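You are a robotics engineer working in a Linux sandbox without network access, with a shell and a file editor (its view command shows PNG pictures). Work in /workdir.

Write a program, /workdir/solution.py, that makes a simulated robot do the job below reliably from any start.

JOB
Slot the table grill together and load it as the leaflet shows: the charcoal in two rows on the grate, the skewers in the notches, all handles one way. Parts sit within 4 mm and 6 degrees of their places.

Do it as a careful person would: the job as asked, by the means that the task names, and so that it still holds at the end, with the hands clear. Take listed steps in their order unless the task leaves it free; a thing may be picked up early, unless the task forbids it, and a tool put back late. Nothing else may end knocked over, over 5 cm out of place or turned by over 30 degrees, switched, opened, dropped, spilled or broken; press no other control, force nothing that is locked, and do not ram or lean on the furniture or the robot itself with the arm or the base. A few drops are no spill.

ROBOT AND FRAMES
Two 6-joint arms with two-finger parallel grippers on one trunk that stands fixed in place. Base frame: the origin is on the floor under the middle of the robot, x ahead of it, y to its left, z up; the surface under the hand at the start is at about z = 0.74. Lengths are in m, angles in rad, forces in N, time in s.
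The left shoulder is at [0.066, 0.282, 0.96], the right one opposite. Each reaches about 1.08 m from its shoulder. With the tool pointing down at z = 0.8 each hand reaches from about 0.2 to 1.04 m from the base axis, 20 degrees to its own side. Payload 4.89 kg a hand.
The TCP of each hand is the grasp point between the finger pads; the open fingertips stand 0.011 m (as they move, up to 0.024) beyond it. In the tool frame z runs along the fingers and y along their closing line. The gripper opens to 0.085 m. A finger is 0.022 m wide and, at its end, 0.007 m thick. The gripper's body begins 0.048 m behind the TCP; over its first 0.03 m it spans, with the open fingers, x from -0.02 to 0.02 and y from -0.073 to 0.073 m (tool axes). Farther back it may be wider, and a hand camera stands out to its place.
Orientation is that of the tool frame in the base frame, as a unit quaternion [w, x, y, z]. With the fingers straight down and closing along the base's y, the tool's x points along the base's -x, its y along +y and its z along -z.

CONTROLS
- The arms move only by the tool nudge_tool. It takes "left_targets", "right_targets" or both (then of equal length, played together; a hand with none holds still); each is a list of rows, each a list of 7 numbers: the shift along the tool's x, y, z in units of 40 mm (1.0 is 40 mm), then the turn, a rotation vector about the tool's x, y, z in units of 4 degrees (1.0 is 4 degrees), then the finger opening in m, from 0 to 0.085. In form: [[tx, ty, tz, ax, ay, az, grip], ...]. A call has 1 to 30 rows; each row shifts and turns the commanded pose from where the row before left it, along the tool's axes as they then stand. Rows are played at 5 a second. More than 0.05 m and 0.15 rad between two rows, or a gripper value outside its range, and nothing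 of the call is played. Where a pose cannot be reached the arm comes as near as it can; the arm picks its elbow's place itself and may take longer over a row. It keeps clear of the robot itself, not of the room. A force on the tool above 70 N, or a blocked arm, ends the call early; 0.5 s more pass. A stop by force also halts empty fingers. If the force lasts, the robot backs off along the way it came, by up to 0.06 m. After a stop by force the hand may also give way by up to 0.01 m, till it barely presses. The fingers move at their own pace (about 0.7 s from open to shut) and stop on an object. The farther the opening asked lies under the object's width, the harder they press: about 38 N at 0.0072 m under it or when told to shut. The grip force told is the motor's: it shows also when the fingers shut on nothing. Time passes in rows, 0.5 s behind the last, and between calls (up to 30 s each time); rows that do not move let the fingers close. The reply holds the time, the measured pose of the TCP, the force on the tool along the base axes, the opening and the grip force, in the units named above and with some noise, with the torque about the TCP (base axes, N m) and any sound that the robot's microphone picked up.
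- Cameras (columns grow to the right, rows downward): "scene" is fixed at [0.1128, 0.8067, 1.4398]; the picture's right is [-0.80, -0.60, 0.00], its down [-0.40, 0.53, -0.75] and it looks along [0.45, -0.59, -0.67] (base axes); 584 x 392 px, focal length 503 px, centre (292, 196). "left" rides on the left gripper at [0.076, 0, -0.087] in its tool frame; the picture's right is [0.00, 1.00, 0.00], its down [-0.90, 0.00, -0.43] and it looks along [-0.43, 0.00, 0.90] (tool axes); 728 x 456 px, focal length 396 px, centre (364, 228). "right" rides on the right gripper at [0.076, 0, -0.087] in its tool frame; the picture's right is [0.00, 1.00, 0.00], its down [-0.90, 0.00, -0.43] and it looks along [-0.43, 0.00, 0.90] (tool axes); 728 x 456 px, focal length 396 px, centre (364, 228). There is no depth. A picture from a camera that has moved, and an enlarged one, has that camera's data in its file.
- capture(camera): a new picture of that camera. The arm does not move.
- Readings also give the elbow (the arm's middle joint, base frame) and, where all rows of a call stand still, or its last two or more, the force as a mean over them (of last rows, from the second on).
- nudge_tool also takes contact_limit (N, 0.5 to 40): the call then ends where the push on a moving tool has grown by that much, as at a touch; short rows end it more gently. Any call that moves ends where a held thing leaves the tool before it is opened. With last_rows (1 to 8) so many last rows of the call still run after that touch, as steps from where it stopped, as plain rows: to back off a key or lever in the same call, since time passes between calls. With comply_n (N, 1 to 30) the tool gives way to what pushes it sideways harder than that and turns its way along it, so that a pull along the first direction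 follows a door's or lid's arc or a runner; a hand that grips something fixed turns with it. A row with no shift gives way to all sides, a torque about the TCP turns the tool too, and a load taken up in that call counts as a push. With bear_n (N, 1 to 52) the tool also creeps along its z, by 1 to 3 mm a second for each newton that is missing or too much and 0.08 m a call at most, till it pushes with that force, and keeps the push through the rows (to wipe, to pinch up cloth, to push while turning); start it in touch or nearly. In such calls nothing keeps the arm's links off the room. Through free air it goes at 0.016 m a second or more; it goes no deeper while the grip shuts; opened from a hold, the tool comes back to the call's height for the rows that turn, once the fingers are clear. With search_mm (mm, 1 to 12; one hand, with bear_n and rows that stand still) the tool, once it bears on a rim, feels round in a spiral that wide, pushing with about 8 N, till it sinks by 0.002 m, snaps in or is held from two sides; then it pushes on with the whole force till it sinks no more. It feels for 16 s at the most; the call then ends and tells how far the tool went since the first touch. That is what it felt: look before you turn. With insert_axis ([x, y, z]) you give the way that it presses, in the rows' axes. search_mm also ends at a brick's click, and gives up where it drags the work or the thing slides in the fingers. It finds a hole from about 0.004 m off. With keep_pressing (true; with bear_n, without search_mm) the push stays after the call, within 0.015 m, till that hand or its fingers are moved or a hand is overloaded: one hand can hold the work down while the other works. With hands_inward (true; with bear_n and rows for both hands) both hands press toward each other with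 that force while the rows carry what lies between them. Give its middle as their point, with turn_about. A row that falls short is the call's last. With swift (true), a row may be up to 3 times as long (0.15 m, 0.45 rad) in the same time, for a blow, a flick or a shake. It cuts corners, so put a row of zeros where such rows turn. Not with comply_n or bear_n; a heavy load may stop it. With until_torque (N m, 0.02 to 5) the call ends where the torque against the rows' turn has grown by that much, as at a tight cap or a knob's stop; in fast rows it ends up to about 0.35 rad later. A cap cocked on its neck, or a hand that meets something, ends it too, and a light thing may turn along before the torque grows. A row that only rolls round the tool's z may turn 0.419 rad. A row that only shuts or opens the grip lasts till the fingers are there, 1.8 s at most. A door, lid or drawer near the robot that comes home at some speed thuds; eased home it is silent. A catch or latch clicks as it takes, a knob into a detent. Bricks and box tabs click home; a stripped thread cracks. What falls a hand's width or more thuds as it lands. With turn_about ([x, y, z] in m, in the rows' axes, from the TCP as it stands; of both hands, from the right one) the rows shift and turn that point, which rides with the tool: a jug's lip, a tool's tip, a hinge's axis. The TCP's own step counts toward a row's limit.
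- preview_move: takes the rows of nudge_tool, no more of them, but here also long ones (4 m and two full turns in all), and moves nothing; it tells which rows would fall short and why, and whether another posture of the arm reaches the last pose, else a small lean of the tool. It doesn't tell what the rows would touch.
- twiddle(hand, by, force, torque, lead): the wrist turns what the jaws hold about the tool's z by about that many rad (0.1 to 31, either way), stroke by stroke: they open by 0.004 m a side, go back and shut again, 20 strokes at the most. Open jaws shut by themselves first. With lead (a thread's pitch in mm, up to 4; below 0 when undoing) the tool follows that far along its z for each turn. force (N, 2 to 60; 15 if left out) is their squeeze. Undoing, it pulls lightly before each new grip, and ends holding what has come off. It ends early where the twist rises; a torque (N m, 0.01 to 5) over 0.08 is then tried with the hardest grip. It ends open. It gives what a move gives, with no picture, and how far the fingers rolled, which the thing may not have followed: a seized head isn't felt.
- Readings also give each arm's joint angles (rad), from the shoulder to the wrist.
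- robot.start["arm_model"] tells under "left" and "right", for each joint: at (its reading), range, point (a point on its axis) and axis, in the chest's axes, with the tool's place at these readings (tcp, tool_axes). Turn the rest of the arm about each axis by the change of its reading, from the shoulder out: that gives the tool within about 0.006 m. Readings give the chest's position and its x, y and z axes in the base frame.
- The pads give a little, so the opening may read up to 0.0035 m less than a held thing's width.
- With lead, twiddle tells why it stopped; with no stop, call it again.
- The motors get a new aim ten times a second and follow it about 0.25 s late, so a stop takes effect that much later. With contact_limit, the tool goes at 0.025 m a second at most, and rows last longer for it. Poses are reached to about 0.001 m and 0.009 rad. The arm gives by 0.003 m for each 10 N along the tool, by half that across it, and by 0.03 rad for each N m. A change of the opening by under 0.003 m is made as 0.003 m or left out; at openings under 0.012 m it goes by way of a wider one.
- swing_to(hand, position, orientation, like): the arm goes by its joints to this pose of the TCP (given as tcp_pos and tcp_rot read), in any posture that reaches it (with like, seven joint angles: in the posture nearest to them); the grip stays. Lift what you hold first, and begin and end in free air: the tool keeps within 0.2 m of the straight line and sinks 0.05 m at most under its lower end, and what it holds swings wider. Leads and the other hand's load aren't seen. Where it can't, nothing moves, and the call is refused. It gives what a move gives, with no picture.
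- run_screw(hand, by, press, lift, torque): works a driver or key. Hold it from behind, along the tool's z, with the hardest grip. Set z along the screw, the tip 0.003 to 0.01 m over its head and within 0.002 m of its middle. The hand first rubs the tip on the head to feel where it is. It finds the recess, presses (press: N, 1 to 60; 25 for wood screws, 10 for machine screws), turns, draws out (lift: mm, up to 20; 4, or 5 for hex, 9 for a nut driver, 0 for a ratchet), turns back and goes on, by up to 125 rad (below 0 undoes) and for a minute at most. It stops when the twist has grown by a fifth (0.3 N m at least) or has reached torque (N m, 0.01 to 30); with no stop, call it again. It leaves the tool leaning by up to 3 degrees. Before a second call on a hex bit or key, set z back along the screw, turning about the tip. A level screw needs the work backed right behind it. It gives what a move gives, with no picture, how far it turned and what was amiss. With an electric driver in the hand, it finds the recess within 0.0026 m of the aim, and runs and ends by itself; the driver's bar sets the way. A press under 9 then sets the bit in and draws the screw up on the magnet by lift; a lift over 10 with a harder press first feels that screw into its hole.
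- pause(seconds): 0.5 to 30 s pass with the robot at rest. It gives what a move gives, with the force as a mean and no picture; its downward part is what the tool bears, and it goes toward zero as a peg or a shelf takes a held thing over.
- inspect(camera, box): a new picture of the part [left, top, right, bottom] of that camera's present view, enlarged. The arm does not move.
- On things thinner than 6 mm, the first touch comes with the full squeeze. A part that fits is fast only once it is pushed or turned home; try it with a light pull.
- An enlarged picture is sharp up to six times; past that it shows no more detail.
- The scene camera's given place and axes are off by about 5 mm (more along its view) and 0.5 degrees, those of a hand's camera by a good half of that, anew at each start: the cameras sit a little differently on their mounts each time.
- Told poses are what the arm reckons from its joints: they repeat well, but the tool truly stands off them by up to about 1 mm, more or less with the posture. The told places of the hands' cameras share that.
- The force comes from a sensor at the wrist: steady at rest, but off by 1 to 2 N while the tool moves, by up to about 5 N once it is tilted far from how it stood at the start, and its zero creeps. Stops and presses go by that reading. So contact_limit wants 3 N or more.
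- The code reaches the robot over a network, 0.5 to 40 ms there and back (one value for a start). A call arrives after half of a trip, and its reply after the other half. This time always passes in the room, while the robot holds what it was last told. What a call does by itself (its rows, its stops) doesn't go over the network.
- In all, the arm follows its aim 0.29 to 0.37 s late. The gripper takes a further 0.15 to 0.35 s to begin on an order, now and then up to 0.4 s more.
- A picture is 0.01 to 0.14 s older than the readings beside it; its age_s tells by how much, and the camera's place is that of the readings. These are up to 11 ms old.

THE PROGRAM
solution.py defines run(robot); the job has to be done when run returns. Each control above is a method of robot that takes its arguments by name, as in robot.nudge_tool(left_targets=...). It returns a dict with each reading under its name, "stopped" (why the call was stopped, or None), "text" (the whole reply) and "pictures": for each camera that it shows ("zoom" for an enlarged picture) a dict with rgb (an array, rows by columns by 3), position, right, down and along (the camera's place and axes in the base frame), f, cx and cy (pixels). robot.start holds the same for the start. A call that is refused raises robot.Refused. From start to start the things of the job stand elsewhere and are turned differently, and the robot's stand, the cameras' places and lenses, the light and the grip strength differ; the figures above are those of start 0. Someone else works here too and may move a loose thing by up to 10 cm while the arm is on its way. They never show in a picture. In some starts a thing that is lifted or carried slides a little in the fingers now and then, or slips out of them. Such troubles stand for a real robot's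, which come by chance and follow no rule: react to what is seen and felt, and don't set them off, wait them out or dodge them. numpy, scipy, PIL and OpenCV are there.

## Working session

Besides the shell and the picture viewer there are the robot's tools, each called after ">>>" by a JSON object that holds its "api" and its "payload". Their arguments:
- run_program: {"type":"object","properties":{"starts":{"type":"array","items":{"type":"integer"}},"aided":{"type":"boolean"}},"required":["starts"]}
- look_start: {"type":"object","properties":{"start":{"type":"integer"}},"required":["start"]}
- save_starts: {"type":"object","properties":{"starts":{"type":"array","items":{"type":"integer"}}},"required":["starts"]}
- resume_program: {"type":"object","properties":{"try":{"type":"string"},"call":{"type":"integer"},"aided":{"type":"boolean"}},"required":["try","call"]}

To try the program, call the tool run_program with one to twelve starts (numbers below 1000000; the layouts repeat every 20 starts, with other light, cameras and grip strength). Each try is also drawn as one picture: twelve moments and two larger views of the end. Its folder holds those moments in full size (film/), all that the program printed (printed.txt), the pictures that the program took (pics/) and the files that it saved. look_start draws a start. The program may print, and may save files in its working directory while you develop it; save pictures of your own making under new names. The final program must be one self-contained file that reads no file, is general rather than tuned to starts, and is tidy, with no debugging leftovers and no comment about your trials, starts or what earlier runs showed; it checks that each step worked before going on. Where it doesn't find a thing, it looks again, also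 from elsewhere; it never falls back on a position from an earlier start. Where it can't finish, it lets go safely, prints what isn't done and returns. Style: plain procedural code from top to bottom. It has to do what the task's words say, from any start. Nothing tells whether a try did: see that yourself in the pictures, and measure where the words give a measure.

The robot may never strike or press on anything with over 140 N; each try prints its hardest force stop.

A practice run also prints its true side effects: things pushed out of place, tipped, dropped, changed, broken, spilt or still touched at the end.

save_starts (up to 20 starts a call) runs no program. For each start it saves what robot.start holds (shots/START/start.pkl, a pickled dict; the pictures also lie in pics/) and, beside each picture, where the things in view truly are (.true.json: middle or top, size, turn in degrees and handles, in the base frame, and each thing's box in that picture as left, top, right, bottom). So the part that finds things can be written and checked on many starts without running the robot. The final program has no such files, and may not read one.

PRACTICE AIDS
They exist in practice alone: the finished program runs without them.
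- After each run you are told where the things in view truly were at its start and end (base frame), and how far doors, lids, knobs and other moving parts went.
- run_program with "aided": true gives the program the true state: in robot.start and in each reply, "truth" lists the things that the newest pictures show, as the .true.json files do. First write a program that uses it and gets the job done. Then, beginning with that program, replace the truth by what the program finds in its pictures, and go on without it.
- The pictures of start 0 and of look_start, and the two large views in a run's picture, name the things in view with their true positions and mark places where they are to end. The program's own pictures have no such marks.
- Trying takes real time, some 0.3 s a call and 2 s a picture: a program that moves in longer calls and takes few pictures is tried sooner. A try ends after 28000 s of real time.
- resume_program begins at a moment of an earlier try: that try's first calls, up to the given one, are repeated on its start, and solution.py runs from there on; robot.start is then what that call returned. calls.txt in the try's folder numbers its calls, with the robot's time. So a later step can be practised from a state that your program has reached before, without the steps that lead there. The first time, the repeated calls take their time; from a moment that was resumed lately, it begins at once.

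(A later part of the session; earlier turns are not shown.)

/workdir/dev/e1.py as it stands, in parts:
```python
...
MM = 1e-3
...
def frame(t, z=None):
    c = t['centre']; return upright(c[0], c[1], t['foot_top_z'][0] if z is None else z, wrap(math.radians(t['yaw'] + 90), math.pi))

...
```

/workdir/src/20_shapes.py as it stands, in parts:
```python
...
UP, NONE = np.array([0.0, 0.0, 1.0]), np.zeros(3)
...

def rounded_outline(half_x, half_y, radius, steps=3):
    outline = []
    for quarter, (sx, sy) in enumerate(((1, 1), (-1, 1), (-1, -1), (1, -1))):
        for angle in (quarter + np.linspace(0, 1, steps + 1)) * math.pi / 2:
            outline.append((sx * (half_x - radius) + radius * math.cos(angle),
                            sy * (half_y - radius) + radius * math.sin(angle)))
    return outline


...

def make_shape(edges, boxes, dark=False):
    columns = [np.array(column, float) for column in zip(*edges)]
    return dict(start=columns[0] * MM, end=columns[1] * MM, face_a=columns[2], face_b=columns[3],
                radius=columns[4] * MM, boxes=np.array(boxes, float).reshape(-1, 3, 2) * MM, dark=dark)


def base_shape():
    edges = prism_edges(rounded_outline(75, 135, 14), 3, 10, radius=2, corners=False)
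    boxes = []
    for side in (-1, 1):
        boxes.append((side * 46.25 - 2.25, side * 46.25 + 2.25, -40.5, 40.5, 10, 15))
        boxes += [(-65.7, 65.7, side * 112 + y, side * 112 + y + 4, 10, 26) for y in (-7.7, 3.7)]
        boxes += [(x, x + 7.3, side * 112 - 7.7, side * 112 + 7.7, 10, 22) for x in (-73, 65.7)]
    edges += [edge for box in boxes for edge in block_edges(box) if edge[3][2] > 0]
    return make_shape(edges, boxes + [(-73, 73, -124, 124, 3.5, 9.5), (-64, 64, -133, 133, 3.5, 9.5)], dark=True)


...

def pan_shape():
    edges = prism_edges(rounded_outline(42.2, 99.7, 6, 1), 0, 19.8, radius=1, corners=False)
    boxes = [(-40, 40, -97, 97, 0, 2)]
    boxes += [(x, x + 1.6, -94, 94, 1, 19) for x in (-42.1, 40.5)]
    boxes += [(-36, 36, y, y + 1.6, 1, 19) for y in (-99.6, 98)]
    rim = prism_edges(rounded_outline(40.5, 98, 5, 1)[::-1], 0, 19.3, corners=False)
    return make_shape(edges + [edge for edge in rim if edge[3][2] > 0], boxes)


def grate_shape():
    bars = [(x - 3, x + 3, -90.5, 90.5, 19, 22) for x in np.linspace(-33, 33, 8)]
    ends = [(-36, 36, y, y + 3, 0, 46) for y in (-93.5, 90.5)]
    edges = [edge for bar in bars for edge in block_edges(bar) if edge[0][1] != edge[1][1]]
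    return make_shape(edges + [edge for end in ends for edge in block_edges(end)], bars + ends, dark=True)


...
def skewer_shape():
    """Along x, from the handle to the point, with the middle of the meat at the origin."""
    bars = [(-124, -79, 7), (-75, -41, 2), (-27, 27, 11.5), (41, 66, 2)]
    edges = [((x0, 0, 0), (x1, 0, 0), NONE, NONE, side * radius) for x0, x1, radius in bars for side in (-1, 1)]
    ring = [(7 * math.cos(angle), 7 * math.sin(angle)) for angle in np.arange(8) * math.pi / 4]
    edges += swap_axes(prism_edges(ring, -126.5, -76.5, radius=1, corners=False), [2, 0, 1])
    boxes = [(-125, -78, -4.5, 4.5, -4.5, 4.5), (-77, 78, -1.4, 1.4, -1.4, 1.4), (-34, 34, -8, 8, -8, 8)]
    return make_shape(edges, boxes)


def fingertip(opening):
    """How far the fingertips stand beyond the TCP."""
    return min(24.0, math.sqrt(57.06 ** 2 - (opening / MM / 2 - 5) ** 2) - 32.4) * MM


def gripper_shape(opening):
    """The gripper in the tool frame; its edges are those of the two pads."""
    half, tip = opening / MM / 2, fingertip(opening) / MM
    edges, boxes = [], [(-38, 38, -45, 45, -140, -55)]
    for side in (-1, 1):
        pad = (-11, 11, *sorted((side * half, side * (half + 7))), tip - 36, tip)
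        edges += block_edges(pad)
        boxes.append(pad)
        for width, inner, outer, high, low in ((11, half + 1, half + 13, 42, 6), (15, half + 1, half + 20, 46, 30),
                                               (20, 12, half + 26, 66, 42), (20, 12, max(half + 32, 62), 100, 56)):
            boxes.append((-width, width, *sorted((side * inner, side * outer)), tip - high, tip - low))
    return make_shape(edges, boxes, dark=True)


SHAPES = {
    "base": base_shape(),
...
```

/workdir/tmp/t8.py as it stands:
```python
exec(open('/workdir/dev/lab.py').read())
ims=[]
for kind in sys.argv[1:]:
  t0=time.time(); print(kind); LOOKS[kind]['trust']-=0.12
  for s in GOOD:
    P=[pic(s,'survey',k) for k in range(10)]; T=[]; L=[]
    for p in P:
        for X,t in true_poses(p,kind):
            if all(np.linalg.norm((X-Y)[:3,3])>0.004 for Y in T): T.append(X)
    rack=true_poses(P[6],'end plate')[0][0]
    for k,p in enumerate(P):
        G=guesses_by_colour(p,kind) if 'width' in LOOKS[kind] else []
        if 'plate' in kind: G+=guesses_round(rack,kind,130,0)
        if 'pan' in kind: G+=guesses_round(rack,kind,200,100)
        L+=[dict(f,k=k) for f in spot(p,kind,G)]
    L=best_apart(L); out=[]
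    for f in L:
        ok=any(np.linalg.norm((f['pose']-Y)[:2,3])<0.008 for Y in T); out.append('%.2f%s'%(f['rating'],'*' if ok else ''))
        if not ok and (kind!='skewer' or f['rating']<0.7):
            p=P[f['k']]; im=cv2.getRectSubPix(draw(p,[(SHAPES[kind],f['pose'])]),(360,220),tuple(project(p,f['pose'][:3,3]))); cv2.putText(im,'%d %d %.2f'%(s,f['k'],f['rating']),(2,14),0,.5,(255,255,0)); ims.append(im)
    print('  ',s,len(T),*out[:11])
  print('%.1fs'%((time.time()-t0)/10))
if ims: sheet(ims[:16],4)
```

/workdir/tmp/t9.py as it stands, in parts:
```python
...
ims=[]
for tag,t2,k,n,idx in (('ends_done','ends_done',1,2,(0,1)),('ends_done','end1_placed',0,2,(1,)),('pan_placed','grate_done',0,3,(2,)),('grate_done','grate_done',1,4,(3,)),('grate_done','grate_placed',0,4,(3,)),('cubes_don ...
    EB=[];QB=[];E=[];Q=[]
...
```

View /workdir/tmp/v.png

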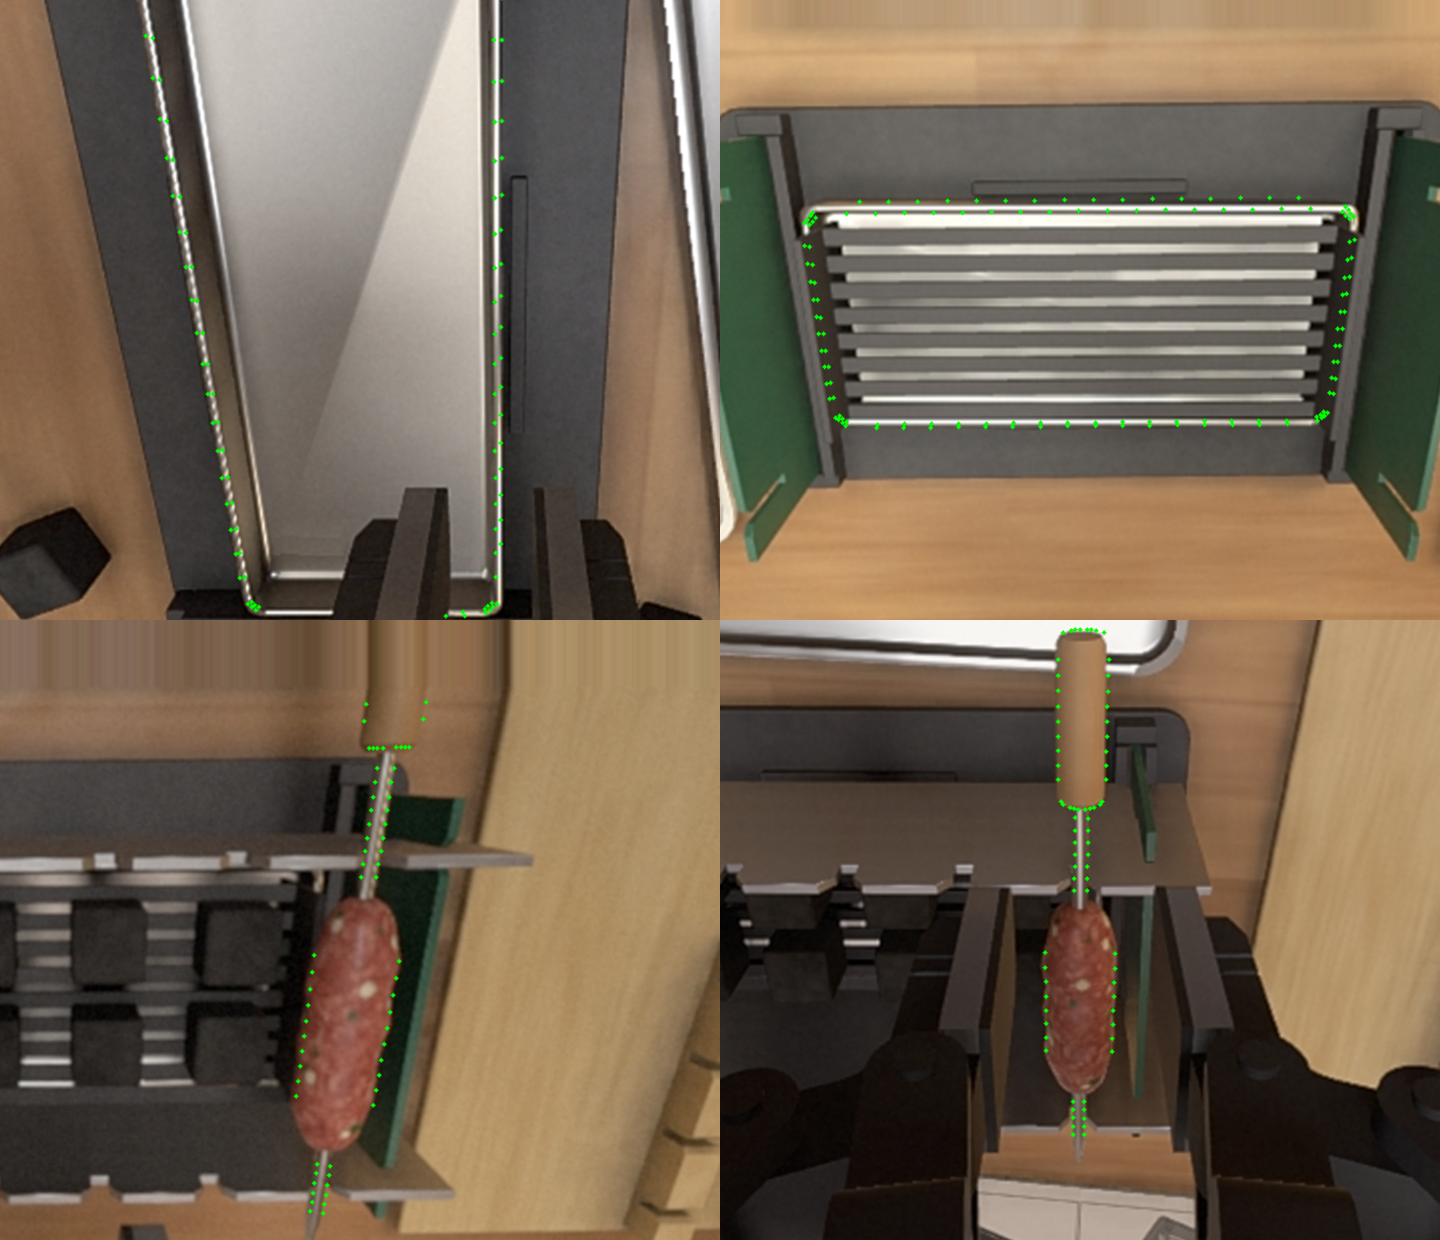

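```bash
cd /workdir; df -h . | tail -1; ls runs/011_start100/pics | head -5; du -sh runs/011_start100/pics; python - <<'E'
p='src/20_shapes.py'; s=open(p).read()
i=s.index('def pan_shape'); j=s.index('def grate_shape')
s=s[:i]+'''def pan_shape():
    rim = [(x, y, 19) for x, y in rounded_outline(41.4, 98.9, 5, 1)]
    edges = [edge for start, end in zip(rim, rim[1:] + rim[:1]) for edge in bar_edges(start, end, 1)]
    walls = [(x, x + 2, -95, 95, 1, 17.5) for x in (-42.4, 40.4)] + [(-37, 37, y, y + 2, 1, 17.5) for y in (-99.9, 97.9)]
    return make_shape(edges, walls + [(-40, 40, -97, 97, 0, 3)])


'''+s[j:]
s=s.replace('''def rounded_outline(''','''def bar_edges(start, end, radius):
    return [(start, end, NONE, NONE, side * radius) for side in (-1, 1)]


def rounded_outline(''')
s=s.replace('''    bars = [(-124, -79, 7), (-75, -41, 2), (-27, 27, 11.5), (41, 66, 2)]
    edges = [((x0, 0, 0), (x1, 0, 0), NONE, NONE, side * radius) for x0, x1, radius in bars for side in (-1, 1)]
    ring = [(7 * math.cos(angle), 7 * math.sin(angle)) for angle in np.arange(8) * math.pi / 4]
''','''    bars = [(-124, -79, 6.8), (-75, -41, 1.8), (-27, 27, 11.5), (41, 66, 1.8)]
    edges = [edge for x0, x1, radius in bars for edge in bar_edges((x0, 0, 0), (x1, 0, 0), radius)]
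    edges += [((30.5 * end, -4, 0), (30.5 * end, 4, 0), NONE, NONE, 7.8 * end) for end in (-1, 1)]
    ring = [(6.8 * math.cos(angle), 6.8 * math.sin(angle)) for angle in np.arange(8) * math.pi / 4]
''')
i=s.index('def make_shape'); j=s.index('def base_shape')
s=s[:i]+'''def make_shape(edges, boxes, dark=False):
    """The shape in m. Its skin is a string of balls (place and radius) along the edges."""
    start, end, face_a, face_b, radius = (np.array(column, float) for column in zip(*edges))
    skin = np.vstack([np.linspace([*first, abs(size)], [*last, abs(size)], 2 + int(np.linalg.norm(last - first) / 6))
                      for first, last, size in zip(start, end, radius)])
    return dict(start=start * MM, end=end * MM, face_a=face_a, face_b=face_b, radius=radius * MM, skin=skin * MM,
                boxes=np.reshape(boxes, (-1, 3, 2)) * MM, dark=dark)


'''+s[j:]
i=s.index('def gripper_shape'); j=s.index('SHAPES = {')
s=s[:i]+'''def gripper_shape(opening):
    """The boxes of the gripper's body and fingers, in the tool frame."""
    half, tip = opening / MM / 2, fingertip(opening) / MM
    links = ((11, half, half + 7, 36, 0), (11, half + 1, half + 13, 42, 6), (15, half + 1, half + 20, 46, 30),
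             (20, 12, half + 26, 66, 42), (20, 12, max(half + 32, 62), 100, 56))
    boxes = [(-width, width, *sorted((side * inner, side * outer)), tip - high, tip - low)
             for width, inner, outer, high, low in links for side in (-1, 1)]
    return dict(boxes=np.reshape(boxes + [(-38, 38, -45, 45, -140, -55)], (-1, 3, 2)) * MM)


CAMERA_BOX = np.array([[(50, 100), (-25, 25), (-125, -70)]]) * MM
'''+s[j:]
open(p,'w').write(s)
E
python tmp/t4.py 'ash pan' skewer;  python tmp/t8.py 'ash pan' skewer | tr -s ' \n' ' '; sed -i "s/('pan_placed','grate_done',0,3,(2,))/('pan_placed','pan_placed',0,3,(2,)),('grate_done','grate_done',1,4,(2,))/" tmp/t9.py; python tmp/t9.py | grep -E 'pan|skewer|grate_done'
```

```text
/dev/vda        252G  4.7G   77G   6% /
000_left.json
000_left.png
000_right.json
000_right.png
000_scene.json
63M	runs/011_start100/pics
ash pan 100 1 0.83* 102 1 0.85* 0.45 0.43 103 1 0.88* 107 1 0.84* 108 1 0.88* 109 1 0.87* 110 1 0.88* 113 1 0.86* 0.49 115 1 0.86* 116 1 0.91* 2.2s skewer 100 1 0.86 0.83 0.80 0.80* 0.80 0.79 0.40 0.35 0.35 102 1 0.85* 0.84 0.84 0.80 0.79 0.76 103 1 0.88* 0.87 0.86 0.86 0.86 0.85 0.37 107 1 0.80* 0.76 0.75 0.73 0.72 0.71 108 1 0.86 0.85 0.85 0.84 0.81* 0.75 0.39 0.33 109 1 0.86 0.85* 0.79 0.79 0.79 0.79 110 1 0.87* 0.85 0.82 0.82 0.81 0.74 113 2 0.86* 0.84 0.84 0.83 0.83* 0.83 115 1 0.83 0.81* 0.81 0.81 0.80 0.80 116 1 0.87* 0.87 0.86 0.86 0.86 0.73 0.34 3.7s    bad 108 ash pan [ 0.13  2.74 -1.21  0.06  0.5 ] 0.87 true [-0.43 -0.62 20.  ] 0
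   bad 115 ash pan [-0.44 -2.86  2.66  0.5   2.37] 0.81 true [-0.86  3.23 20.  ] 0
pan_placed base [0.16 0.81 0.   0.08] [0.58 0.64] | part med [ 0.35  1.69 -1.11  0.47  1.23] sd [0.33 0.33 0.56 0.36 0.69] [0.75 0.76 0.78]
   bad 108 ash pan [ 0.03  2.96 -0.49 -0.24  1.19] 0.87 true [-0.52 -1.25 20.  ] 0
   bad 109 ash pan [-0.11  1.03 -4.14  0.85  3.82] 0.88 true [-0.35  0.34 20.  ] 0
grate_done base [0.27 0.38 0.   0.08] [0.53 0.66] | part med [-0.01  0.41 -0.4   0.32  1.44] sd [0.4  0.64 0.67 0.47 0.48] [0.8  0.85 0.89]
grate_done base [0.27 0.38 0.   0.08] [0.53 0.66] | part med [ 0.07 -0.13 -0.45  0.1   0.45] sd [0.86 1.29 0.74 0.22 0.36] [0.74 0.75 0.77]
grate_done base [0.23 0.34 0.   0.06] [0.55 0.66] | part med [-0.22 -1.07 -0.37  0.03  0.92] sd [0.3  1.59 0.41 0.18 0.56] [0.7  0.73 0.76]
   bad 109 skewer [-1.28 -1.31  3.26  0.05  1.19] 0.63 true [-23.89  91.04  95.  ] 0
skewer_done base [0.05 0.58 0.   0.06] [0.61 0.68] | part med [-1.28 -0.63  2.03 -0.18  0.93] sd [0.14 1.01 1.82 0.34 0.38] [0.6  0.61 0.63]
   bad 109 skewer [-1.27 -0.77  3.11  0.95  1.64] 0.59 true [-23.85  90.89  95.  ] 0
skewer_done base [0.35 0.22 0.   0.14] [0.62 0.65] | part med [-1.27 -0.77  2.16  0.12  1.64] sd [0.33 0.49 1.41 1.22 0.74] [0.59 0.61 0.68]Traceback (most recent call last):
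  File "/workdir/tmp/t4.py", line 16, in <module>
    X,q=match(p,SHAPES[kind],G,(12,12,4,0,0,6),others(p,kind,Y))
        ~~~~~^^^^^^^^^^^^^^^^^^^^^^^^^^^^^^^^^^^^^^^^^^^^^^^^^^^
  File "/workdir/src/30_fitting.py", line 220, in match
    for step in rough_poses(pictures[0], shape, guess, spread, pivot, [*bodies, pictures[0]["gripper"]], count):
                            ~~~~~~~~^^^
KeyError: 0
```

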